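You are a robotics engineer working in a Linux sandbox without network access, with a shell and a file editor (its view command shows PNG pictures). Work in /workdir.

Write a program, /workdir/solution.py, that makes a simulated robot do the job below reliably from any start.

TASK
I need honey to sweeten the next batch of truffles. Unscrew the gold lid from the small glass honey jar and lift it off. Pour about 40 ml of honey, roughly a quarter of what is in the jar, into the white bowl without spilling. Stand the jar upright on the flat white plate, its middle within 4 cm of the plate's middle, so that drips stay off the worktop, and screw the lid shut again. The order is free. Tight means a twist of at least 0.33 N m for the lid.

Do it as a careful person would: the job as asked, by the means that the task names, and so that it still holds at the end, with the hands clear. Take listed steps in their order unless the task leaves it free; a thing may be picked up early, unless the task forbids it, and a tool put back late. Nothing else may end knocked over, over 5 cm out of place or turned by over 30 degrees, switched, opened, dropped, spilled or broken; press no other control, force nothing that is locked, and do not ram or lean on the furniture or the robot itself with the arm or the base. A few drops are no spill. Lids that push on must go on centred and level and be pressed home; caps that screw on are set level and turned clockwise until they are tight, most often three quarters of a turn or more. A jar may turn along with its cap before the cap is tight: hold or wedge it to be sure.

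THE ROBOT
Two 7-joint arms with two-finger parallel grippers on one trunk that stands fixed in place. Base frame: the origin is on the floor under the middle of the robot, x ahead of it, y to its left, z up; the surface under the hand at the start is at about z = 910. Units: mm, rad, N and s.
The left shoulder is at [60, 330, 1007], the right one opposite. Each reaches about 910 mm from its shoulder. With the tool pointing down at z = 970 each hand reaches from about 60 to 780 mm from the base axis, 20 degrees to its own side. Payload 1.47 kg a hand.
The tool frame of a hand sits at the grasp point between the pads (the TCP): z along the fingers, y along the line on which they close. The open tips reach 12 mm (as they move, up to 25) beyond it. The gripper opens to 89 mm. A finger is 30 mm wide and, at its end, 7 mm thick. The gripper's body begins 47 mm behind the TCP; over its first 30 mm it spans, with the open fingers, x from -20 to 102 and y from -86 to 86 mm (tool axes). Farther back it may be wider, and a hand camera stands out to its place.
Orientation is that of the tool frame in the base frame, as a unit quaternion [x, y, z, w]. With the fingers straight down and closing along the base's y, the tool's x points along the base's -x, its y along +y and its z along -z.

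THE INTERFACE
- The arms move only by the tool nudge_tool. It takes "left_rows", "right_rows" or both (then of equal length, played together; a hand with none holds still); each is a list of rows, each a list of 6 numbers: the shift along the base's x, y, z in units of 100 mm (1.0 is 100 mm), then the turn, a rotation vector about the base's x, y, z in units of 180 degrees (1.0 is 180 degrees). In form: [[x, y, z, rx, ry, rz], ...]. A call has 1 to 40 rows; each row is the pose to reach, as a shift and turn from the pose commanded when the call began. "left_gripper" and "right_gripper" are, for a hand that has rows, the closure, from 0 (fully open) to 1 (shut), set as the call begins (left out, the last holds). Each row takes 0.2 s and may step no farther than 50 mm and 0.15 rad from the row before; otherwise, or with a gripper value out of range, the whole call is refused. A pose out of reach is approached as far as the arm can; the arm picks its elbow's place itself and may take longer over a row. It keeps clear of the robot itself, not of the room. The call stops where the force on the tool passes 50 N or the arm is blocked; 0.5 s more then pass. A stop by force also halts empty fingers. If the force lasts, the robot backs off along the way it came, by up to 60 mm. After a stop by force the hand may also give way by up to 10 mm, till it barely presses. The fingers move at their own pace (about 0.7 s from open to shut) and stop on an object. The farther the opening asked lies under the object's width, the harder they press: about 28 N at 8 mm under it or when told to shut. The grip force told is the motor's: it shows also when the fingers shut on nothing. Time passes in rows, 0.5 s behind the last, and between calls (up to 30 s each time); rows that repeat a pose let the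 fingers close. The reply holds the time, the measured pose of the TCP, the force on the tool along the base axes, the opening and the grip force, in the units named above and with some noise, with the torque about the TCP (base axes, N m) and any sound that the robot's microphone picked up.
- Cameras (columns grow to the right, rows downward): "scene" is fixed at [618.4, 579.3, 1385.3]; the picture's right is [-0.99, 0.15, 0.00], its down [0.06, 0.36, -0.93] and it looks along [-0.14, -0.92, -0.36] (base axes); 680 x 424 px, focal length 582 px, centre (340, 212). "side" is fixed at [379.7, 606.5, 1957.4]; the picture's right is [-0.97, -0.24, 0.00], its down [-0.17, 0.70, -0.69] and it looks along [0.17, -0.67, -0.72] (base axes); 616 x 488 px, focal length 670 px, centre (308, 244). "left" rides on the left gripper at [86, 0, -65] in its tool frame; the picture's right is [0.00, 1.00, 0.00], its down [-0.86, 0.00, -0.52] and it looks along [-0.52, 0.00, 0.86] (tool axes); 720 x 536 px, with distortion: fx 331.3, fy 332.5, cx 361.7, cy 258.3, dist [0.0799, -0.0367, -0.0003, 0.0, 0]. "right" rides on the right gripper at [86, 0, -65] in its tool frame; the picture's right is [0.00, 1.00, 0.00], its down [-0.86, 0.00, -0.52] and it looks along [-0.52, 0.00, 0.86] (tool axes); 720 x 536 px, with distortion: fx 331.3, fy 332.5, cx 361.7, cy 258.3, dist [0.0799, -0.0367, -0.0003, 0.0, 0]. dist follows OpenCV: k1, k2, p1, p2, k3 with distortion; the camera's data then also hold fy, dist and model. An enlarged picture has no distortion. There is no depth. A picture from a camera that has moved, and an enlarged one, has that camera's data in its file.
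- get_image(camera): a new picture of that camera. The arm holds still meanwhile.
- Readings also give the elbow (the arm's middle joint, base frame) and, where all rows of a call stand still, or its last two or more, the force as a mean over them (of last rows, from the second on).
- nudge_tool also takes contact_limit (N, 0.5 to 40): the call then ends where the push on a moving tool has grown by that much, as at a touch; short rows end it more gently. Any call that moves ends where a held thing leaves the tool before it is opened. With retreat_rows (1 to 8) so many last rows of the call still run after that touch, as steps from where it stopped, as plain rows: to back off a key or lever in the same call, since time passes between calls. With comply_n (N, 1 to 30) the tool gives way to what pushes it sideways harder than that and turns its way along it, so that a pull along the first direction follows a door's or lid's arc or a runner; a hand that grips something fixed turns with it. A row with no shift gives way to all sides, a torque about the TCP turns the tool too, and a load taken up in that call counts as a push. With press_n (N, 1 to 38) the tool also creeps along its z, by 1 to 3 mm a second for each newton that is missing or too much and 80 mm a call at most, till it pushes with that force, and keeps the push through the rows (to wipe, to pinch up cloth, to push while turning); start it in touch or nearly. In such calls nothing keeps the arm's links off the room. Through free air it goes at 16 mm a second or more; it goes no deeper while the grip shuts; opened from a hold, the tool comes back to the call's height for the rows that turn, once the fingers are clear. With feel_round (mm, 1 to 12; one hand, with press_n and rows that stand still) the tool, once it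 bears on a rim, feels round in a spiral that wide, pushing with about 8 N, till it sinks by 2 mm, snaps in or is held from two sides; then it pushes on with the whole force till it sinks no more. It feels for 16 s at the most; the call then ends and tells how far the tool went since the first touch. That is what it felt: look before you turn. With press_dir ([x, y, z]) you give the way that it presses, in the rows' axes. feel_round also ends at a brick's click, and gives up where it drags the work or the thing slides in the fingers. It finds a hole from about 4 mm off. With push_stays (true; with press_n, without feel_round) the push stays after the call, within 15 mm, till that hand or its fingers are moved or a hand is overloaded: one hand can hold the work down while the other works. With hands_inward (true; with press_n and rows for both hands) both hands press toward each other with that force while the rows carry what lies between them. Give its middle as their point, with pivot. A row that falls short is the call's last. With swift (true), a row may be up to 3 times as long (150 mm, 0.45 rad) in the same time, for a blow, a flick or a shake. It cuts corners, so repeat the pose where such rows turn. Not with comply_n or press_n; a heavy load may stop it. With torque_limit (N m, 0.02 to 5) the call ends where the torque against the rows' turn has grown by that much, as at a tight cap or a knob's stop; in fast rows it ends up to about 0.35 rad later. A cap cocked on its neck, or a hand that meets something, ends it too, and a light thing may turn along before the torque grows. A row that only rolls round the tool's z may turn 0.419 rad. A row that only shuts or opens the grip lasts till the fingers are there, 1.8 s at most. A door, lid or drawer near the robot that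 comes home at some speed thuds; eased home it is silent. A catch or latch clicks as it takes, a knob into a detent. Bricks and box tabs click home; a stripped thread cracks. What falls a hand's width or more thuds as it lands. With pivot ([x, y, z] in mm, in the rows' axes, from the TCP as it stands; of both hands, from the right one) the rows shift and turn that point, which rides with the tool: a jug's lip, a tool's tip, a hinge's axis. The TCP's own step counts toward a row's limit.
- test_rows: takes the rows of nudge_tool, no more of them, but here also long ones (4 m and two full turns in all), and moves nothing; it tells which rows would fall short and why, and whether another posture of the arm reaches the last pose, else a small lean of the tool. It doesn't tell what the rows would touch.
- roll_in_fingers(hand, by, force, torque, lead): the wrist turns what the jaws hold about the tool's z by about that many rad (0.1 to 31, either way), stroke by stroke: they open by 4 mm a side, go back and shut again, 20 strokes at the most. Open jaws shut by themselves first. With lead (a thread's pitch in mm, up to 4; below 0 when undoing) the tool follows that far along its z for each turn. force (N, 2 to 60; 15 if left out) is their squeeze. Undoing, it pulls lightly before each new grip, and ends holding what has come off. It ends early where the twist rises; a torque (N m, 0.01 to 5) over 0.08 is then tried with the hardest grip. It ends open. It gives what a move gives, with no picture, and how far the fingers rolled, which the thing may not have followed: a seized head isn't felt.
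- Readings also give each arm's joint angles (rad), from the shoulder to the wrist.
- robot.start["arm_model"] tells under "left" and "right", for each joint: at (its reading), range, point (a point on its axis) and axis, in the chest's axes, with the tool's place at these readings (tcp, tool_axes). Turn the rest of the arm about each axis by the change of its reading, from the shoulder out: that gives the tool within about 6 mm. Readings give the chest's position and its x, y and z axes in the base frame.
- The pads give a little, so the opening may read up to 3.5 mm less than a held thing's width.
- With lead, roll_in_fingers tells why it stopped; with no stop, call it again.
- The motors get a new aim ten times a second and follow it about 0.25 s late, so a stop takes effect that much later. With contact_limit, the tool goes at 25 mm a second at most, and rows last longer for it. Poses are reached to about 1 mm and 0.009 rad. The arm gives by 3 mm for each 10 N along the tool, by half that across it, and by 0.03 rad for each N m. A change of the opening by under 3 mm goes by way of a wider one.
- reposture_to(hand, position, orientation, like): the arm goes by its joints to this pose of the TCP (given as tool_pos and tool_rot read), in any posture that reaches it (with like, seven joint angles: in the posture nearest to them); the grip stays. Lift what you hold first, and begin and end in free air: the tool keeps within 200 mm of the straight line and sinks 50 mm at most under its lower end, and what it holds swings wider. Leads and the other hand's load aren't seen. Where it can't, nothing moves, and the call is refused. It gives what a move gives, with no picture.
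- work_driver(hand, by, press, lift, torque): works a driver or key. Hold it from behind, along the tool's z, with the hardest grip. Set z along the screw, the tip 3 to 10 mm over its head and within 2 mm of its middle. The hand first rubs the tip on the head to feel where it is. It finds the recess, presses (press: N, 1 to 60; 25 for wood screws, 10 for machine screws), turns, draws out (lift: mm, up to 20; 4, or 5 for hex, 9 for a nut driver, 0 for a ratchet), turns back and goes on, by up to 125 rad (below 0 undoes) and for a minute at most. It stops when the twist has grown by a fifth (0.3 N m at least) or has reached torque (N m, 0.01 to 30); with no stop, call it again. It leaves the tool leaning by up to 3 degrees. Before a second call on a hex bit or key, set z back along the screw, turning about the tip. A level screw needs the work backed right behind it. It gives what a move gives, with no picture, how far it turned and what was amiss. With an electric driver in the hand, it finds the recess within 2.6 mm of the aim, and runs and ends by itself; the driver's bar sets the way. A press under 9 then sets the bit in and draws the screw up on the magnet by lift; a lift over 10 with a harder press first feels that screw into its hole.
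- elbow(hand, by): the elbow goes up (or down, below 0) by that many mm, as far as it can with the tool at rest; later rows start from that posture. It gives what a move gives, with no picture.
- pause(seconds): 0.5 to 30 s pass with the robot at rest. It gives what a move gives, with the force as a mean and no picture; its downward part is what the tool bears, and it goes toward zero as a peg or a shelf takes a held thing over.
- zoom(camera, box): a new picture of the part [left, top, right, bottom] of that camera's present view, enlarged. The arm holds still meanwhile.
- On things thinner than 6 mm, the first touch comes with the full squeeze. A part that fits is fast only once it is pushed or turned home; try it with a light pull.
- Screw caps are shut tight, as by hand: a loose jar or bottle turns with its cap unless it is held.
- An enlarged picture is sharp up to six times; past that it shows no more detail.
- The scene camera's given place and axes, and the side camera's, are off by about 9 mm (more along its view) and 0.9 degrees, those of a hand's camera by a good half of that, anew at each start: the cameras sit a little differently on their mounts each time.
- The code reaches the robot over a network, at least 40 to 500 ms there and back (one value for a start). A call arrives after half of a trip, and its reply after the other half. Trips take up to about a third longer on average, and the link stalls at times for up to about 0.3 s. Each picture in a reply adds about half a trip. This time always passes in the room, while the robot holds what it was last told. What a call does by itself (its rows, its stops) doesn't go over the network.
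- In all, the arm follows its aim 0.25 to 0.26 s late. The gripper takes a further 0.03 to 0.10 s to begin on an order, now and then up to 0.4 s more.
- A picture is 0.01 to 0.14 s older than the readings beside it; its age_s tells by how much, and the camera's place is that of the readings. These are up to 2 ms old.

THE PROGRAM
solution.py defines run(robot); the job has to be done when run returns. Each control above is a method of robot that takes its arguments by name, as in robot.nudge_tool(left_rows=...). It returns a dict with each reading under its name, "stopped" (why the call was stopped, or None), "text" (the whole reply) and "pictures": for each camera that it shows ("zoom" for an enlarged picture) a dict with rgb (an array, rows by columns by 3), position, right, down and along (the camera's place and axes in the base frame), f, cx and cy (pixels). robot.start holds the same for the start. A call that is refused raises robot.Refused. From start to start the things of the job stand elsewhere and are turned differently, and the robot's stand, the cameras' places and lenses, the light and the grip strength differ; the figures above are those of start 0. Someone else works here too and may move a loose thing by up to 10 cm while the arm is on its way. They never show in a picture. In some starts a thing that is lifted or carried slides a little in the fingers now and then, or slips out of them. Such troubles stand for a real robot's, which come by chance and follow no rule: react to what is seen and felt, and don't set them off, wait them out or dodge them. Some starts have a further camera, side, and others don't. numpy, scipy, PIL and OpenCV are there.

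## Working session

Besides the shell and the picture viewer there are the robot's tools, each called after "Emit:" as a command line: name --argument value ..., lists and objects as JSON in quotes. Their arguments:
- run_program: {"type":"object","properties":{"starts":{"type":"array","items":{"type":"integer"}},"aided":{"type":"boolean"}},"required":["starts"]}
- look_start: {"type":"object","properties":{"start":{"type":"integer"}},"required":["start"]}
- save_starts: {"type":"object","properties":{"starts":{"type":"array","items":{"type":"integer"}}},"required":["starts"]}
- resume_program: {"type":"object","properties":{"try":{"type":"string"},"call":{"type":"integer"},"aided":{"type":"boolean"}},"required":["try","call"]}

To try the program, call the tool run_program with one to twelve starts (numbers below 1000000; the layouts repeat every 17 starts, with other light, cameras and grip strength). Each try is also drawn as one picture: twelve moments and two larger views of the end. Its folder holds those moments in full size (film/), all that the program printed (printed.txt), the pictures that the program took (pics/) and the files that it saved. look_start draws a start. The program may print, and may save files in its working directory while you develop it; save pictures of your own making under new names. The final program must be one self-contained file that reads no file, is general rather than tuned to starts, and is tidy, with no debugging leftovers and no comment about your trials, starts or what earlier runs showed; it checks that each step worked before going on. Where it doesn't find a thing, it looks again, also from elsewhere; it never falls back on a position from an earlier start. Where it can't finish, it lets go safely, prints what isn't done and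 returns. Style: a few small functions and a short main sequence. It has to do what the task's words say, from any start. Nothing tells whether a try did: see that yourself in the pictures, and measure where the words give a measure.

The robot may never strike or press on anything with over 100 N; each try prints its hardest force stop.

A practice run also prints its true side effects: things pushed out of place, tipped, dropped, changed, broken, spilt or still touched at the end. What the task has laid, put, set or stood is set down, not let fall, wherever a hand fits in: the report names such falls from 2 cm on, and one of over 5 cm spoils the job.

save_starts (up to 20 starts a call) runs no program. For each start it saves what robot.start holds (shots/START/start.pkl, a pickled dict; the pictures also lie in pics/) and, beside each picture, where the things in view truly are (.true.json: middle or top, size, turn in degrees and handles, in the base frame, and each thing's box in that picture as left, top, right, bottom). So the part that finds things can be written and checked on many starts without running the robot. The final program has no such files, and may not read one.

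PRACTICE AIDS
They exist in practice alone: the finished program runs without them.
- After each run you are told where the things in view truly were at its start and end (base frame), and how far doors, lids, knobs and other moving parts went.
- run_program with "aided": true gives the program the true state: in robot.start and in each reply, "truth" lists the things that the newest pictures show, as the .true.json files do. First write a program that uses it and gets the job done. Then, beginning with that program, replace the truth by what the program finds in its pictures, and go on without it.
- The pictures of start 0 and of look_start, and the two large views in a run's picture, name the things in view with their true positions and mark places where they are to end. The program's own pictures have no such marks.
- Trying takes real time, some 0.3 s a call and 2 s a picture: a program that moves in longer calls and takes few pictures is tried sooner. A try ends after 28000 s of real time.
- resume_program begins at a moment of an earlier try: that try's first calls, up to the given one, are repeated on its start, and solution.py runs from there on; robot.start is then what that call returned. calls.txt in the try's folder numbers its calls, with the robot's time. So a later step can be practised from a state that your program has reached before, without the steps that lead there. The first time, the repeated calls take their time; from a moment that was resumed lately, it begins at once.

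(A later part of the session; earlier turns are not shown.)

View /tmp/m.png

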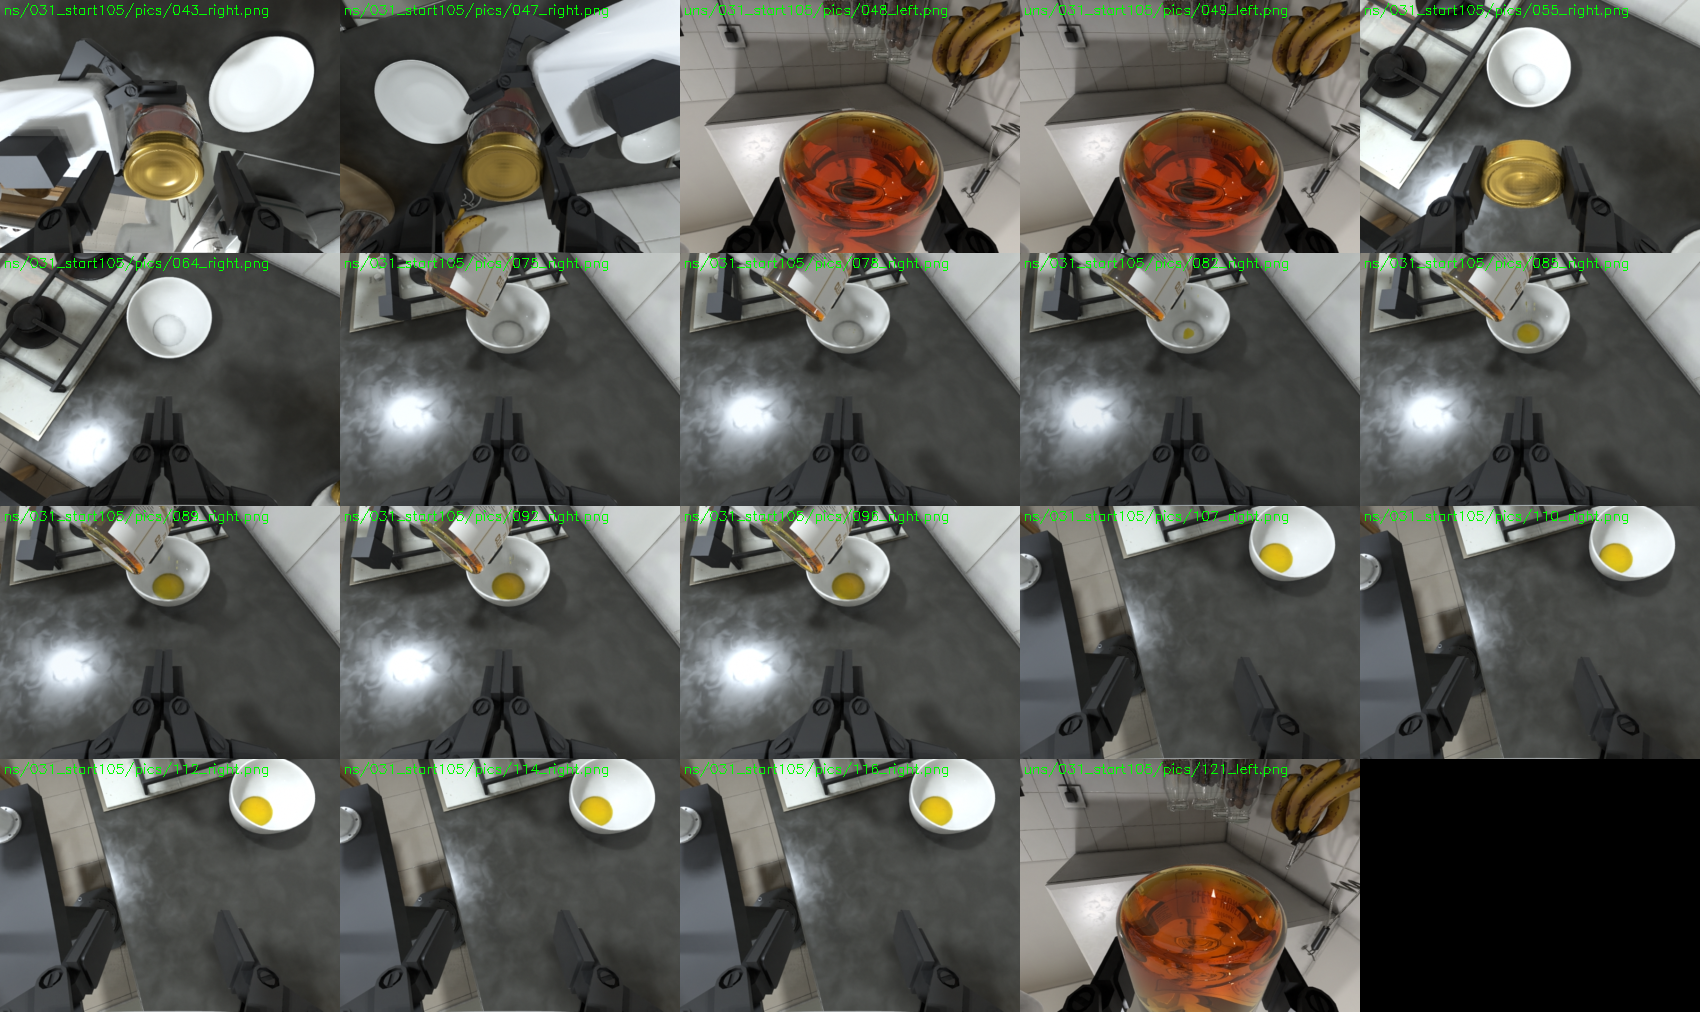

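```bash
cd /workdir; cat dev/main.py
```

```text
"""Pour honey from the jar into the bowl, screw the jar shut and stand it on the plate.

The right hand (the capper) lifts the jar by its lid and passes it to the left hand (the holder),
which holds it from the side while the lid is turned and tips it over the bowl. Things are found by
fitting their outlines to the hand cameras' pictures. Lengths are in mm, angles in degrees.
"""
import cv2
import numpy as np
from scipy.ndimage import binary_fill_holes, map_coordinates
from scipy.optimize import least_squares
from scipy.spatial.transform import Rotation

CAPPER, HOLDER = "right", "left"
SHOULDER = {"left": np.array([60.0, 330.0]), "right": np.array([60.0, -330.0])}
CAMERA = np.array([86.0, 0.0, -65.0])
CLEAR_RAY = np.array([-0.26, 0.0, 0.966])  # a line of sight that passes the fingers, in tool axes
UP = np.array([0.0, 0.0, 1.0])
TABLE = 910.0

ANGLES = np.linspace(0, 2 * np.pi, 72, endpoint=False)
NORMALS = np.c_[np.cos(ANGLES), np.sin(ANGLES)]
CIRCLE = np.array([[np.cos(a), np.sin(a), 0] for a in np.linspace(0, 2 * np.pi, 180, endpoint=False)])
SHIFTS = np.mgrid[-24:25:3, -24:25:3, -24:25:3].reshape(3, -1).T
SPAN = np.linspace(-32, -8, 30)  # heights from the TCP at which the held jar is seen against the fingers
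CELL = 3.0

# Round things: the height of the top, and circles (radius, depth under the top) that bound them.
LID = dict(name="lid", colour="gold", top=99, profile=[(28.5, 0), (29.7, 2), (29.7, 14)])
BOWL = dict(name="bowl", colour="white", top=68, profile=[(75.6, 1), (71.5, 18), (61.5, 38), (48, 53)])
PLATE = dict(name="plate", colour="white", top=20, profile=[(100.7, 1)])
# The honey in the jar's foot as the holder sees it, measured from the top of the lid that has just come off.
JAR = dict(name="jar", colour="amber", arc=NORMALS[:, 1] < 0.2,
           profile=[(27, 108), (29.6, 107.5), (31.8, 106), (33.2, 103.7), (33.7, 101), (33.7, 82)])
JAR_RADIUS, LID_MIDDLE, LID_TRAVEL = 35.0, 92.0, 9.0

WORK_HEIGHT, HOLD_DEPTH, CLEARANCE = 1171.0, 57.0, 25.0
HOLDER_WAIT = np.array([520.0, 150.0, 1150.0])
CUPBOARD = 540.0  # beyond this x, a wall cupboard may hang over the capper's side of the worktop
NEARBY = np.array([(0, 0), (70, 0), (0, 80), (0, -80)])
SEARCH = [(560, -250), (560, -20), (500, -470), (720, -150), (400, -100), (380, -400), (680, 80)]

AMOUNT, TOLERANCE = 40.0, 6.0
NEWTONS_PER_ML = 1.42 * 9.81e-3
DRY_TILT, POUR_TILT, ML_PER_DEGREE = 55.0, 75.2, 6.5
TIGHT = 0.6
ATTEMPTS = 5


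class Failure(Exception):
    pass


# Poses

def turn(axis, degrees):
    return Rotation.from_rotvec(np.radians(degrees) * axis).as_matrix()


def frame(azimuth, lean):
    """Fingers pointing down and leaning by so much toward the azimuth, with the camera ahead."""
    return Rotation.from_euler("ZYX", [azimuth, -lean, 180], degrees=True).as_matrix()


def side_frame(azimuth):
    """Fingers level, with the camera underneath."""
    return frame(azimuth, 90) @ turn(UP, 180)


WORK_AZIMUTH = 15
UPRIGHT, SIDE = frame(WORK_AZIMUTH, 0), side_frame(WORK_AZIMUTH - 90)


def bearing(hand, point):
    """Azimuth and level distance of a point from the hand's shoulder."""
    d = np.asarray(point)[:2] - SHOULDER[hand]
    return np.degrees(np.arctan2(d[1], d[0])), np.linalg.norm(d)


def lean_for(point, margin=0):
    """The lean that the capper needs to reach the point and a margin beyond it."""
    return float(np.clip((bearing(CAPPER, point)[1] + margin - 580) / 5, 0, 40))


def grip_point(top, rot):
    """Where the TCP goes to hold the lid with the fingertips just above the jar's shoulder."""
    return top + UP * (8 * np.hypot(*rot[:2, 2]) - 7) - 10 * rot[:, 2]


def carry_pose(spot, height, lean):
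    rot = frame(bearing(CAPPER, spot)[0], lean)
    return grip_point(np.r_[spot[:2], height], rot), rot


def view_pose(spot, rot=None):
    if rot is None:
        azimuth, distance = bearing(CAPPER, spot)
        rot = frame(azimuth, np.interp(distance, [300, 700], [0, 40]))
    return np.r_[spot[:2], TABLE + 15] - rot @ (340 * CLEAR_RAY + CAMERA), rot


def watch_pose(x, y):
    """The capper's view of the bowl from beside the holder's way, with the wrist under the cupboard."""
    return view_pose((x, y), frame(72, np.interp(x, [CUPBOARD, CUPBOARD + 100], [42, 55])))


def pour_pose(bowl, tilt):
    """The holder's pose with the tilted jar's lip over the middle of the bowl."""
    azimuth, distance = bearing(HOLDER, bowl)
    rot = side_frame(azimuth - np.interp(distance, [350, 600, 880], [55, 40, 27])) @ turn(UP, -tilt)
    pos = bowl - rot @ [-54, 25, 0]
    pos[2] = np.interp(tilt, [0, 30, 60], [1120, 1105, 1080])
    return pos, rot


# Seeing

def colour_maps(rgb):
    """How gold, amber, white and light each pixel is, with the camera's colour cast taken out."""
    img = cv2.GaussianBlur(rgb.astype(np.float32), (0, 0), 0.7) + 1
    grey = img.mean(2)
    usable = (grey > np.median(grey)) & (img.max(2) < 250)
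    img /= np.median(img[usable] / grey[usable][:, None], axis=0)
    yellow = (img[..., :2].min(2) - img[..., 2]) / (img.max(2) + 15)
    bridged = cv2.morphologyEx(yellow, cv2.MORPH_CLOSE, cv2.getStructuringElement(cv2.MORPH_ELLIPSE, (15, 15)))
    gold = np.where(rgb.max(2) > 245, bridged, yellow)
    gold = np.where(binary_fill_holes(gold > 0.25), np.maximum(gold, 0.3), gold).clip(0, 0.4)
    amber = ((img[..., 0] - img[..., 2]) / (img.max(2) + 15)).clip(0, 0.3)
    white = img.min(2) / 255
    return dict(gold=gold, amber=amber, white=white, light=np.log(img.max(2).clip(30, 90)) / 2,
                is_gold=np.clip(gold * 10 - 2, 0, 1), is_white=np.clip(white * 5 - 1.8, 0, 1))


def make_view(picture, shift=0.0):
    view = {key: np.asarray(value) for key, value in picture.items()}
    return {**view, **colour_maps(view["rgb"]), "position": view["position"] + shift}


def project(view, points):
    d = points - view["position"]
    depth = np.maximum(d @ view["along"], 1.0)
    x, y = d @ view["right"] / depth, d @ view["down"] / depth
    r2 = np.minimum(x * x + y * y, 2.2)
    k = 1 + view["dist"][0] * r2 + view["dist"][1] * r2 ** 2
    return np.stack([view["cx"] + view["f"] * x * k, view["cy"] + view["fy"] * y * k], -1)


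def sample(image, pixels, outside=np.nan):
    return map_coordinates(image, [pixels[..., 1], pixels[..., 0]], order=1, cval=outside)


def silhouette(view, thing, top):
    """The points of the thing that lie farthest out in the picture, one for each of NORMALS."""
    points = top + np.vstack([CIRCLE * radius - UP * depth for radius, depth in thing["profile"]])
    return points[np.argmax(project(view, points) @ NORMALS.T, axis=0)]


def edges(image, pixels, normals, reach):
    """The steepest fall of the image near each outline pixel, and whether it is a clear one."""
    steps = np.arange(-reach - 1, reach + 1.1, 0.25)
    values = sample(image, pixels[:, None] + steps[:, None] * normals[:, None])
    drop = np.nan_to_num(values[:, :-8] - values[:, 8:])
    return pixels + steps[4:-4][drop.argmax(1), None] * normals, drop.max(1) > 0.07


def fit(image, outline, normals, slack):
    """The parameters that lay an outline on the image's edges, and the share of it that matches."""
    params = np.zeros(len(slack))
    for reach in (12, 6, 4):
        found, clear = edges(image, outline(params), normals, reach)
        if clear.sum() < 15:
            return params, 0.0
        result = least_squares(lambda p: np.r_[((outline(p) - found) * normals).sum(1)[clear], p / slack],
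                               params, loss="cauchy", max_nfev=20)
        params = result.x
    return params, np.sum(np.abs(result.fun[:-len(slack)]) < 1.2) / len(normals)


def fit_round(view, thing, top, slack=(50, 50, 3)):
    """The top of a round, upright thing near the given place, and how well its outline matches."""
    arc = thing.get("arc", slice(None))
    shift, match = fit(view[thing["colour"]], lambda p: project(view, silhouette(view, thing, top + p)[arc]),
                       NORMALS[arc], slack)
    return top + shift, match


def fit_sides(view, middle, hinge):
    """Refine a point on the held jar's axis and its tilt about the hinge by its sides against the dark fingers."""
    def outline(p):
        centre, axis = middle + np.r_[p[:2], 0], turn(hinge, p[2]) @ UP
        across = np.cross(axis, view["position"] - centre)
        angle = np.degrees(np.arcsin(min(1.0, JAR_RADIUS / np.linalg.norm(across))))
        across *= JAR_RADIUS / np.linalg.norm(across)
        sides = np.array([-turn(axis, angle) @ across, turn(axis, -angle) @ across])
        return project(view, centre + sides[:, None] + SPAN[:, None] * axis).reshape(-1, 2)

    normals = np.repeat([(0.95, 0.31), (-0.95, 0.31)], len(SPAN), axis=0)
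    params, match = fit(view["light"], outline, normals, (10, 10, 10))
    return (middle + np.r_[params[:2], 0], params[2]) if match > 0.6 else (middle, 0.0)


def worktop(view, key, height, outside=0.0):
    """A grid of points at a height over the worktop, and what a colour map shows at them."""
    xs, ys = np.arange(200, 950, CELL), np.arange(-800, 350, CELL)
    grid = np.stack(np.broadcast_arrays(xs[:, None], ys, TABLE + height), -1)
    return grid, sample(view[key], project(view, grid), outside)


def candidates(view, thing):
    """The best places on the worktop for a disc of the thing's colour and size, with their scores."""
    grid, mask = worktop(view, "is_" + thing["colour"], thing["top"], 0.3)
    radius = thing["profile"][0][0] / CELL
    size = int(radius) + 8
    gap = np.hypot(*np.mgrid[-size:size + 1, -size:size + 1]) - radius
    inner, outer = (gap > -7) & (gap < -1), (gap > 2) & (gap < 7)
    score = cv2.filter2D(mask, -1, inner / inner.sum() - outer / outer.sum())
    for _ in range(3):
        i, j = np.unravel_index(score.argmax(), score.shape)
        yield grid[i, j], score[i, j]
        cv2.circle(score, (int(j), int(i)), int(radius), 0, -1)


def locate(view, thing, need=0.5):
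    """The top of a thing that stands on the worktop, or None."""
    best = None
    for guess, score in candidates(view, thing):
        top, match = fit_round(view, thing, guess)
        quality = score * match * np.exp(-((top[2] - guess[2]) / 30) ** 2)
        if quality > need:
            best, need = top, quality
    return best


def locate_fallen(view, need=0.55):
    """The middle of the lid of a jar that lies on its side and the azimuth toward its foot, or None."""
    grid, gold = worktop(view, "is_gold", JAR_RADIUS)
    honey = np.clip(worktop(view, "amber", JAR_RADIUS)[1] * 10 - 0.7, 0, 1) * (1 - gold)
    best = None
    for azimuth in range(0, 360, 5):
        along, across = np.tensordot(turn(UP, -azimuth)[:2, :2], np.mgrid[-30:31, -30:31] * CELL, 1)
        gap = np.maximum(abs(along) - 7, abs(across) - 28)
        band, rim, body = gap < 0, (gap > 4) & (gap < 16), (abs(along - 50) < 35) & (abs(across) < 30)
        score = cv2.filter2D(gold, -1, band / band.sum() - rim / rim.sum())
        score *= np.minimum(4 * cv2.filter2D(honey, -1, body / body.sum()), 1)
        if score.max() > need:
            best, need = (grid.reshape(-1, 3)[score.argmax()], azimuth), score.max()
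    return best


def check_place(view, thing, expected):
    top, match = fit_round(view, thing, expected)
    if match < 0.4 or np.linalg.norm(top - expected) > 12:
        raise Failure(f"the {thing['name']} is not where it was")


def track(view, thing, expected):
    """The top of a thing in or near the fingers, which may have slid from the expected place."""
    image, arc = view[thing["colour"]], thing.get("arc", True)
    pixels = project(view, silhouette(view, thing, expected) + SHIFTS[:, None])
    contrast = sample(image, pixels - 5 * NORMALS, 0) - sample(image, pixels + 5 * NORMALS, 0)
    top, match = fit_round(view, thing, expected + SHIFTS[(contrast * arc).sum(1).argmax()], (30, 30, 30))
    if match < 0.35:
        raise Failure(f"the {thing['name']} is not seen at the hand")
    return top


def first_sight(robot, thing):
    for hand in (CAPPER, HOLDER):
        top = locate(make_view(robot.start["pictures"][hand]), thing)
        if top is not None:
            return top
    return None


class Rig:
    """The robot, its newest readings and what is known of the job so far."""

    def __init__(self, robot):
        self.robot, self.state = robot, robot.start
        self.seen = {thing["name"]: first_sight(robot, thing) for thing in (LID, BOWL, PLATE)}
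        self.camera_shift = {CAPPER: np.zeros(3), HOLDER: np.zeros(3)}
        self.work = None  # where the lid is while both hands work on the jar
        self.come_off = None  # the capper's orientation when the lid came off; None while the jar is shut
        self.full, self.pour_tilt = None, POUR_TILT

    def do(self, control, **args):
        self.state = getattr(self.robot, control)(**args)
        return self.state

    def pose(self, hand):
        return (np.array(self.state[hand + "_tool_pos"]),
                Rotation.from_quat(self.state[hand + "_tool_rot"]).as_matrix())

    def steer(self, hand, pos, rot=None, step=35, swing=0.14, **options):
        """One straight move, turning the way that the wrist can. Gives the reason if it was stopped."""
        here, now = self.pose(hand)
        shift = pos - here
        twist = np.zeros(3) if rot is None else Rotation.from_matrix(rot @ now.T).as_rotvec()
        if np.linalg.norm(twist) > 2.5 and abs(self.state[hand + "_joint angles"][6] + twist @ now[:, 2]) > 3:
            twist *= 1 - 2 * np.pi / np.linalg.norm(twist)
        count = int(max(np.linalg.norm(shift) / step, np.linalg.norm(twist) / swing)) + 1
        rows = np.outer(np.arange(1, min(count, 40) + 1) / count, np.r_[shift / 100, twist / np.pi])
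        return self.do("nudge_tool", **{hand + "_rows": rows.tolist()}, **options)["stopped"]

    def move(self, hand, pos, rot, within=4.0, **options):
        """A move through free air that has to arrive."""
        for _ in range(4):
            stopped = self.steer(hand, pos, rot, **options)
            if stopped:
                raise Failure(f"the {hand} hand was stopped: {stopped}")
            here, now = self.pose(hand)
            miss = np.linalg.norm(here - pos) + 4 * (np.linalg.norm(now - rot) > 0.04)
            if miss < within:
                return
        if miss > 4:
            raise Failure(f"the {hand} hand does not reach {np.round(pos)}")

    def shift(self, hand, by, **options):
        return self.steer(hand, self.pose(hand)[0] + by, **options)

    def rise(self, height):
        pos, rot = self.pose(CAPPER)
        self.move(CAPPER, np.r_[pos[:2], height], rot, step=15)

    def grip(self, hand, closure):
        self.do("nudge_tool", **{hand + "_rows": [[0.0] * 6], hand + "_gripper": closure})

    def release(self, hand):
        self.grip(hand, 0)
        self.shift(hand, -75 * self.pose(hand)[1][:, 2])

    def holds(self, hand):
        return self.state[hand + "_grasp_force"] > 8 and 48 < self.state[hand + "_width"] < 75
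< truncated lines 334-336 >
...1][2, 2])))

    def look(self, hand=CAPPER):
        picture = self.robot.get_image(camera=hand)["pictures"][hand]
        return make_view(picture, self.pose(hand)[1] @ self.camera_shift[hand])


# Finding things

def views(rig, hint, pose_for=view_pose):
    """Pictures of the place where a thing was last seen, of its surroundings and of all the worktop."""
    for spot in ([] if hint is None else list(hint[:2] + NEARBY)) + SEARCH:
        stopped = rig.steer(CAPPER, *pose_for(spot))
        if stopped:
            raise Failure(f"the search was stopped: {stopped}")
        yield rig.look()


def find(rig, thing, pose_for=view_pose, need=0.5):
    for view in views(rig, rig.seen[thing["name"]], pose_for):
        top = locate(view, thing, need)
        if top is not None:
            rig.seen[thing["name"]] = top
            return top
    raise Failure(f"the {thing['name']} was not found")


def find_fallen(rig):
    """Search for a jar that lies on its side, and measure it from straight above."""
    for lid, _ in filter(None, map(locate_fallen, views(rig, rig.seen["lid"]))):
        rig.steer(CAPPER, *view_pose(lid, frame(bearing(CAPPER, lid)[0], 15)))
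        fallen = locate_fallen(rig.look())
        if fallen:
            return fallen
    raise Failure("the jar was not found")


def calibrate_camera(rig, top):
    """Learn how the capper's camera sits on its mount from three views of the lid."""
    rot = frame(bearing(CAPPER, top)[0], lean_for(top))
    rows, seen = [], []
    for roll in (0, -65, 65):
        rig.move(CAPPER, grip_point(top, rot) - 70 * rot[:, 2], rot @ turn(UP, roll), swing=0.3 if roll else 0.14)
        spot = locate(rig.look(), LID)
        if spot is not None and np.linalg.norm(spot - top) < 30:
            rows.append(np.c_[np.eye(3)[:, :2], -rig.pose(CAPPER)[1]])
            seen.append(spot - UP * (TABLE + LID["top"]))
    if len(rows) > 1:
        rows, seen = np.vstack(rows), np.hstack(seen)
        answer = np.linalg.lstsq(rows, seen, rcond=None)[0]
        if np.abs(rows @ answer - seen).max() < 4:
            rig.camera_shift[CAPPER] += answer[2:]
            return
    raise Failure("the views of the lid do not agree")


def lid_top(rig, expected=None):
    """The top of the lid, in the capper's fingers unless it is expected elsewhere."""
    return track(rig.look(), LID, rig.pose(CAPPER)[0] if expected is None else expected)


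def jar_mouth(rig):
    """Where the lid comes off the jar in the holder, and the jar's tilt between the fingers."""
    pos, rot = rig.pose(HOLDER)
    view = rig.look(HOLDER)
    over_foot = track(view, JAR, pos + UP * (HOLD_DEPTH + LID_TRAVEL))
    middle, tilt = fit_sides(view, np.r_[over_foot[:2], pos[2]], rot[:, 1])
    return middle + turn(rot[:, 1], tilt) @ UP * (over_foot[2] - pos[2]), tilt


def room(rig, thing, points):
    """How far the points are from the rim of a thing, seen from above."""
    return np.linalg.norm(points - rig.seen[thing["name"]][:2], axis=-1) - thing["profile"][0][0]


def clear_spot(rig, things):
    """A spot that both hands reach, well in from the edge, where the jar passes and ends over bare worktop."""
    start = rig.pose(CAPPER)[0][:2]
    spots = np.mgrid[420:561:20, -300:-59:20].reshape(2, -1).T
    spots = spots[np.linalg.norm(spots - SHOULDER[CAPPER], axis=1) < 490]
    ways = start + np.linspace(0, 1, 12)[:, None, None] * (spots - start)
    free = np.min([room(rig, thing, ways) for thing in things], axis=0).clip(max=90)
    score = free.min(0) + free.mean(0) + free[-1] + 0.6 * spots[:, 0] - 0.05 * np.linalg.norm(spots - start, axis=1)
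    return np.r_[spots[score.argmax()], WORK_HEIGHT]


def get_ready(rig):
    """Bring both arms into postures from which all later poses follow, and see where things stand."""
    for hand, pos, rot, joints in (
            (HOLDER, HOLDER_WAIT, SIDE, [0.3, -0.1, -0.4, 2.3, 1.6, 1.4, 0.9]),
            (CAPPER, np.array([430.0, -260.0, 1170.0]), frame(10, 25), [0.1, -0.5, 0.1, 2.1, 0.0, 1.2, 0.0])):
        try:
            rig.do("reposture_to", hand=hand, position=pos.tolist(), like=joints,
                   orientation=Rotation.from_matrix(rot).as_quat().tolist())
        except rig.robot.Refused:
            rig.steer(hand, pos)
            raise
    calibrate_camera(rig, find(rig, LID))
    find(rig, BOWL)
    find(rig, PLATE)


# Moving the shut jar

def park_holder(rig):
    if np.linalg.norm(rig.pose(HOLDER)[0] - HOLDER_WAIT) > 10:
        rig.release(HOLDER)
        rig.move(HOLDER, HOLDER_WAIT, SIDE)


def stand_up(rig, lid, azimuth):
    """Right a fallen jar: raise its lid in a loose grip, so that it swings up on the edge of its foot."""
    rot = frame((azimuth + 90) % 180 - 90, 0)
    foot, across = turn(UP, azimuth)[:, :2].T
    for height, options in ((100, {}), (10, dict(step=6, contact_limit=8))):
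        rig.move(CAPPER, lid - 4 * foot + height * UP, rot, **options)
    rig.grip(CAPPER, 0.362)
    arm = JAR_RADIUS * UP - LID_MIDDLE * foot
    rows = [np.r_[(turn(across, angle) @ arm - arm) / 100, 0, 0, 0].tolist() for angle in range(3, 91, 3)]
    rig.do("nudge_tool", right_rows=rows, contact_limit=15)
    rig.release(CAPPER)


def pick_jar(rig, lean=0):
    """Grip the jar by its lid, with the capper leaning by at least so much."""
    park_holder(rig)
    rig.release(CAPPER)
    try:
        top = find(rig, LID)
    except Failure:
        stand_up(rig, *find_fallen(rig))
        top = find(rig, LID)
    rot = frame(bearing(CAPPER, top)[0], max(lean, lean_for(top)))
    rig.move(CAPPER, grip_point(top, rot) - 50 * rot[:, 2], rot)
    top = lid_top(rig, top)
    rig.move(CAPPER, grip_point(top, rot), rot, step=6, contact_limit=10)
    check_place(rig.look(), LID, top)
    rig.grip(CAPPER, 1)
    if not rig.holds(CAPPER):
        raise Failure("the lid was missed")


def carry(rig, spot):
    """Take the hanging jar over a spot, slowly and no higher than the things on its way ask for."""
    start, rot = rig.pose(CAPPER)
    way = np.linspace(start[:2], spot[:2], 20)
    hurdle = max(thing["top"] * (room(rig, thing, way).min() < JAR_RADIUS + 20) for thing in (BOWL, PLATE))
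    goal = carry_pose(spot, TABLE + hurdle + CLEARANCE + LID["top"], rig.lean())
    try:
        rig.move(CAPPER, np.r_[start[:2], goal[0][2]], rot, step=15, contact_limit=8)
        rig.move(CAPPER, *goal, step=15, contact_limit=4)
    finally:
        rig.seen["lid"] = rig.pose(CAPPER)[0]


def set_down(rig, depth):
    if not rig.shift(CAPPER, -depth * UP, step=max(3, depth / 35), contact_limit=4) or not rig.holds(CAPPER):
        raise Failure("no support was felt under the load")
    rig.release(CAPPER)


def hand_over(rig):
    park_holder(rig)
    rig.work = clear_spot(rig, (BOWL, PLATE))
    carry(rig, rig.work)
    rot = frame(WORK_AZIMUTH, rig.lean())
    rig.move(CAPPER, grip_point(rig.work, rot), rot, step=15)
    hold = lid_top(rig) - UP * HOLD_DEPTH
    rig.move(HOLDER, hold - 80 * SIDE[:, 2], SIDE, within=2)
    rig.move(HOLDER, hold, SIDE, step=6, contact_limit=8)
    rig.grip(HOLDER, 1)
    if not rig.holds(HOLDER):
        raise Failure("the holding hand missed the jar")


# Opening the jar

def straddle_lid(rig, rot):
    """Open the capper and centre it round the lid on the held jar."""
    rig.grip(CAPPER, 0.12)
    top = lid_top(rig, rig.pose(HOLDER)[0] + UP * HOLD_DEPTH)
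    rig.move(CAPPER, grip_point(top, rot), rot, within=1.5)


def unscrew(rig):
    straddle_lid(rig, UPRIGHT)
    reply = rig.do("roll_in_fingers", hand=CAPPER, by=-12, force=28, torque=2, lead=-3)
    if "come off" not in (reply["stopped"] or "") or not rig.holds(CAPPER):
        raise Failure("the lid did not come off")


def open_jar(rig):
    if not rig.holds(HOLDER):
        if not rig.holds(CAPPER):
            pick_jar(rig)
        hand_over(rig)
    unscrew(rig)
    # The lid is right over the upright jar now, which calibrates the holder's camera.
    top = lid_top(rig)
    for _ in range(2):
        rig.camera_shift[HOLDER] += (top - jar_mouth(rig)[0]) @ rig.pose(HOLDER)[1]
    if rig.shift(CAPPER, 55 * UP, step=5, contact_limit=10):
        raise Failure("the lid could not be lifted off")
    rig.come_off = rig.pose(CAPPER)[1]


# Pouring

def weigh(rig):
    """What the holder bears, in ml of honey."""
    return -rig.do("pause", seconds=30)[HOLDER + "_mean force"][2] / NEWTONS_PER_ML


def tip_jar(rig, bowl):
    """Tip the jar step by step while the bowl stays under it, then back until nothing flows."""
    try:
        for tilt in rig.pour_tilt - np.array([10.5, 8.5, 6.5, 4.5, 2.5, 1.2, 0]):
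            check_place(rig.look(), BOWL, bowl)
            rig.steer(HOLDER, *pour_pose(bowl, tilt), swing=0.05)
            rig.do("pause", seconds=2.5)
    finally:
        rig.move(HOLDER, *pour_pose(bowl, DRY_TILT), swing=0.1)


def serve(rig, bowl):
    """Take the open jar to the bowl, tip it and bring it back. Gives all that has been poured so far."""
    rig.move(HOLDER, *pour_pose(bowl, 0), step=25, swing=0.1)
    try:
        for tilt in (30, DRY_TILT):
            rig.move(HOLDER, *pour_pose(bowl, tilt), step=25, swing=0.1)
        rig.full = rig.full or weigh(rig)
        tip_jar(rig, bowl)
        return rig.full - weigh(rig)
    finally:
        for tilt in (30, 0):
            rig.steer(HOLDER, *pour_pose(bowl, tilt), swing=0.1)
        rig.steer(HOLDER, HOLDER_WAIT, SIDE)


def pour(rig):
    if rig.come_off is None or not rig.holds(HOLDER):
        raise Failure("the open jar is not in hand")
    rig.move(HOLDER, HOLDER_WAIT, SIDE)
    bowl = find(rig, BOWL)
    entry = watch_pose(min(bowl[0], CUPBOARD), bowl[1])
    rig.move(CAPPER, *entry)
    try:
        rig.move(CAPPER, *watch_pose(*bowl[:2]))
        poured = serve(rig, bowl)
    finally:
        rig.steer(CAPPER, *entry)
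    if poured < AMOUNT - TOLERANCE:
        # Tipping as far again gives about the tolerance; the rest takes more tilt.
        if rig.full > 2 * AMOUNT:
            rig.pour_tilt += min(AMOUNT - TOLERANCE - poured, 10) / ML_PER_DEGREE
        raise Failure(f"only about {poured:.0f} ml came out")
    print(f"Poured about {poured:.0f} ml of honey")


# Closing the jar

def present_jar(rig, rot):
    """Hold the jar upright under the capper, however it has slid in the holder. Gives its mouth."""
    rig.move(CAPPER, grip_point(rig.work, rot) + 65 * UP, rot)
    side = SIDE
    for _ in range(3):
        rig.move(HOLDER, rig.work - UP * HOLD_DEPTH, side, step=25)
        mouth, tilt = jar_mouth(rig)
        if abs(tilt) < 1.5:
            break
        side = turn(side[:, 1], -np.clip(tilt, -8, 8)) @ side
    return mouth


def seat_lid(rig):
    """Set the lid on the neck until it is seen to have sunk, gripping it anew if it has slid deep."""
    rot = rig.come_off
    mouth = present_jar(rig, rot)
    for height, within in ((20, 4), (9, 0.8)):
        rig.move(CAPPER, rig.pose(CAPPER)[0] + mouth + height * UP - lid_top(rig), rot, within, step=15)
    rig.shift(CAPPER, -25 * UP, step=2, contact_limit=3)
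    for _ in range(4):
        top = lid_top(rig)
        if top[2] > rig.pose(CAPPER)[0][2] + 3:
            straddle_lid(rig, rot)
            rig.grip(CAPPER, 1)
        elif top[2] < jar_mouth(rig)[0][2] - 2:
            return
        rig.do("nudge_tool", right_rows=[[0.0] * 6] * 3, press_n=4, feel_round=5)
    raise Failure("the lid did not sink onto the neck")


def grips_fast(rig):
    """Shut the capper and tell by a light pull whether what it grips is fast to the holder."""
    rig.grip(CAPPER, 1)
    pos = rig.pose(CAPPER)[0]
    fast = rig.holds(CAPPER) and rig.shift(CAPPER, 8 * UP, step=1, contact_limit=4)
    rig.steer(CAPPER, pos)
    return bool(fast) and rig.holds(CAPPER)


def tighten(rig):
    """Turn the lid until a fresh grip cannot turn it further. Tells whether it is then shut."""
    turned = 0.0
    for _ in range(4):
        reply = rig.do("roll_in_fingers", hand=CAPPER, by=12, force=28, torque=TIGHT, lead=3)
        turned += reply["fingers rolled"]
        if "twist" in (reply["stopped"] or "") and reply["fingers rolled"] < 1:
            return turned > 3 and grips_fast(rig)
        straddle_lid(rig, UPRIGHT)
    return False


def close_jar(rig):
    if rig.come_off is None:
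        return
    if not rig.holds(HOLDER):
        raise Failure("the open jar is not in hand")
    if not rig.holds(CAPPER):
        unscrew(rig)
    seat_lid(rig)
    if not tighten(rig):
        rig.grip(CAPPER, 0.12)
        raise Failure("the lid did not get tight")
    rig.come_off = None


# Ending

def take_back(rig, lean):
    straddle_lid(rig, frame(WORK_AZIMUTH, lean))
    rig.grip(CAPPER, 1)
    if not rig.holds(CAPPER):
        raise Failure("the lid was missed")


def place_jar(rig):
    if rig.come_off is not None:
        raise Failure("the jar is not shut")
    lean = lean_for(rig.seen["plate"], 100)
    if rig.holds(HOLDER):
        take_back(rig, lean)
    elif not rig.holds(CAPPER):
        pick_jar(rig, lean)
    park_holder(rig)
    carry(rig, rig.seen["plate"])
    try:
        check_place(rig.look(), PLATE, rig.seen["plate"])
    except Failure:
        rig.rise(WORK_HEIGHT)
        find(rig, PLATE, lambda spot: carry_pose(spot, WORK_HEIGHT, rig.lean()), need=0.25)
        raise
    set_down(rig, CLEARANCE + BOWL["top"])
    off = np.linalg.norm((find(rig, LID) - find(rig, PLATE, need=0.25))[:2])
    if off > 30:
        raise Failure(f"the jar stands {off:.0f} mm from the plate's middle")


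def let_go(rig):
    """Set a lid and a jar that are still in the hands down on clear spots of the worktop."""
    for _ in range(2):
        if rig.holds(HOLDER) and not rig.holds(CAPPER):
            rig.grip(CAPPER, 0.12)
            rig.move(CAPPER, grip_point(present_jar(rig, UPRIGHT) - LID_TRAVEL * UP, UPRIGHT), UPRIGHT,
                     step=6, contact_limit=8)
        if not rig.holds(HOLDER) or grips_fast(rig):
            park_holder(rig)
        if rig.holds(CAPPER):
            rig.rise(WORK_HEIGHT + 55)
            rig.move(HOLDER, HOLDER_WAIT, SIDE)
            rig.seen["lid"] = clear_spot(rig, (BOWL, PLATE, LID))
            rig.move(CAPPER, *carry_pose(rig.seen["lid"], WORK_HEIGHT, rig.lean()))
            set_down(rig, WORK_HEIGHT - TABLE)
    rig.release(CAPPER)


def attempt(rig, step, task):
    """Try a step several times; each try takes up the job as it finds it. Tells whether it worked."""
    for _ in range(ATTEMPTS):
        try:
            step(rig)
            return True
        except (Failure, rig.robot.Refused) as error:
            reason = error
    print(f"Not done: {task} ({reason})")
    return False


def run(robot):
    rig = Rig(robot)
    if attempt(rig, get_ready, "the whole job"):
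        attempt(rig, open_jar, "open the jar")
        attempt(rig, pour, "pour the honey")
        attempt(rig, close_jar, "screw the lid shut")
        attempt(rig, place_jar, "stand the jar on the plate")
        attempt(rig, let_go, "let go")
```

View /workdir/runs/031_start105/film.png

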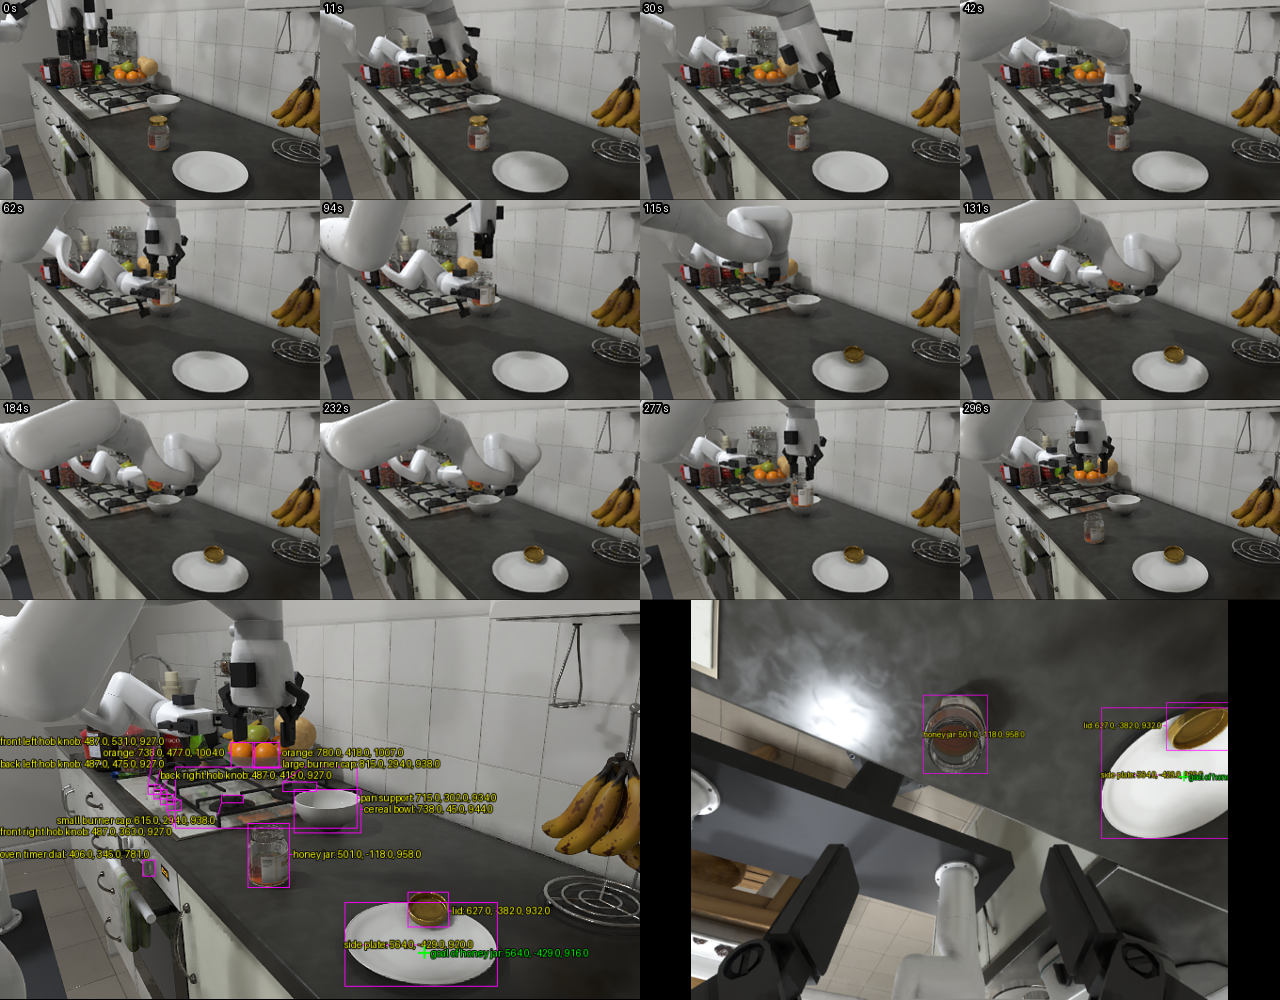

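```bash
cd /workdir; ls runs/031_start105; cut -c1-200 runs/031_start105/calls.txt | sed -n 28,110p; cat runs/031_start105/printed.txt; ls runs/031_start105/pics | tr '\n' ' '
```

```text
calls.txt
film
film.png
pics
printed.txt
solution.py
28 52.4 s get_image
29 55.9 s nudge_tool
30 60.1 s nudge_tool
31 62.1 s nudge_tool
32 63.6 s nudge_tool
33 64.0 s get_image
34 65.5 s nudge_tool
35 87.8 s roll_in_fingers
36 88.3 s get_image
37 89.2 s get_image
38 90.1 s get_image
39 93.8 s nudge_tool
40 97.3 s nudge_tool
41 101.8 s nudge_tool
42 102.2 s get_image
43 104.7 s nudge_tool
44 107.6 s nudge_tool
45 110.2 s nudge_tool
46 113.1 s nudge_tool
47 115.0 s nudge_tool
48 117.2 s nudge_tool
49 117.6 s get_image
50 120.1 s nudge_tool
51 122.2 s nudge_tool
52 123.4 s nudge_tool
53 126.4 s nudge_tool
54 128.6 s nudge_tool
55 130.6 s nudge_tool
56 161.5 s pause
57 161.9 s get_image
58 164.0 s nudge_tool
59 167.4 s pause
60 167.8 s get_image
61 169.3 s nudge_tool
62 172.8 s pause
63 173.2 s get_image
64 174.7 s nudge_tool
65 178.1 s pause
66 178.6 s get_image
67 180.3 s nudge_tool
68 183.7 s pause
69 184.2 s get_image
70 185.6 s nudge_tool
71 189.0 s pause
72 189.4 s get_image
73 190.9 s nudge_tool
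74 194.3 s pause
75 194.7 s get_image
76 196.2 s nudge_tool
77 199.7 s pause
78 201.4 s nudge_tool
79 232.3 s pause
80 234.3 s nudge_tool
81 237.2 s nudge_tool
82 239.7 s nudge_tool
83 241.9 s nudge_tool
84 243.7 s nudge_tool
85 244.1 s get_image
86 245.6 s nudge_tool
87 246.0 s get_image
88 247.6 s nudge_tool
89 248.2 s get_image
90 249.8 s nudge_tool
91 250.1 s get_image
92 251.6 s nudge_tool
93 252.1 s get_image
94 253.5 s nudge_tool
95 256.6 s nudge_tool
96 260.7 s nudge_tool
97 261.1 s get_image
98 265.6 s nudge_tool
99 267.1 s nudge_tool
100 269.5 s nudge_tool
101 270.7 s nudge_tool
102 272.7 s nudge_tool
103 274.4 s nudge_tool
104 277.2 s nudge_tool
105 279.1 s nudge_tool
106 280.3 s nudge_tool
107 282.0 s nudge_tool
108 289.6 s nudge_tool
109 291.2 s nudge_tool
110 292.7 s nudge_tool
Poured about 39 ml of honey
Not done: screw the lid shut (the lid is not seen at the hand)
Not done: stand the jar on the plate (the jar is not shut)
000_left.json 000_left.png 000_right.json 000_right.png 000_scene.json 000_scene.png 000_side.json 000_side.png 006_right.json 006_right.png 010_right.json 010_right.png 012_right.json 012_right.png 015_right.json 015_right.png 017_right.json 017_right.png 020_right.json 020_right.png 025_right.json 025_right.png 027_right.json 027_right.png 030_right.json 030_right.png 036_right.json 036_right.png 043_right.json 043_right.png 047_right.json 047_right.png 048_left.json 048_left.png 049_left.json 049_left.png 055_right.json 055_right.png 064_right.json 064_right.png 075_right.json 075_right.png 078_right.json 078_right.png 082_right.json 082_right.png 085_right.json 085_right.png 089_right.json 089_right.png 092_right.json 092_right.png 096_right.json 096_right.png 107_right.json 107_right.png 110_right.json 110_right.png 112_right.json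 112_right.png 114_right.json 114_right.png 116_right.json 116_right.png 121_left.json 121_left.png 
```

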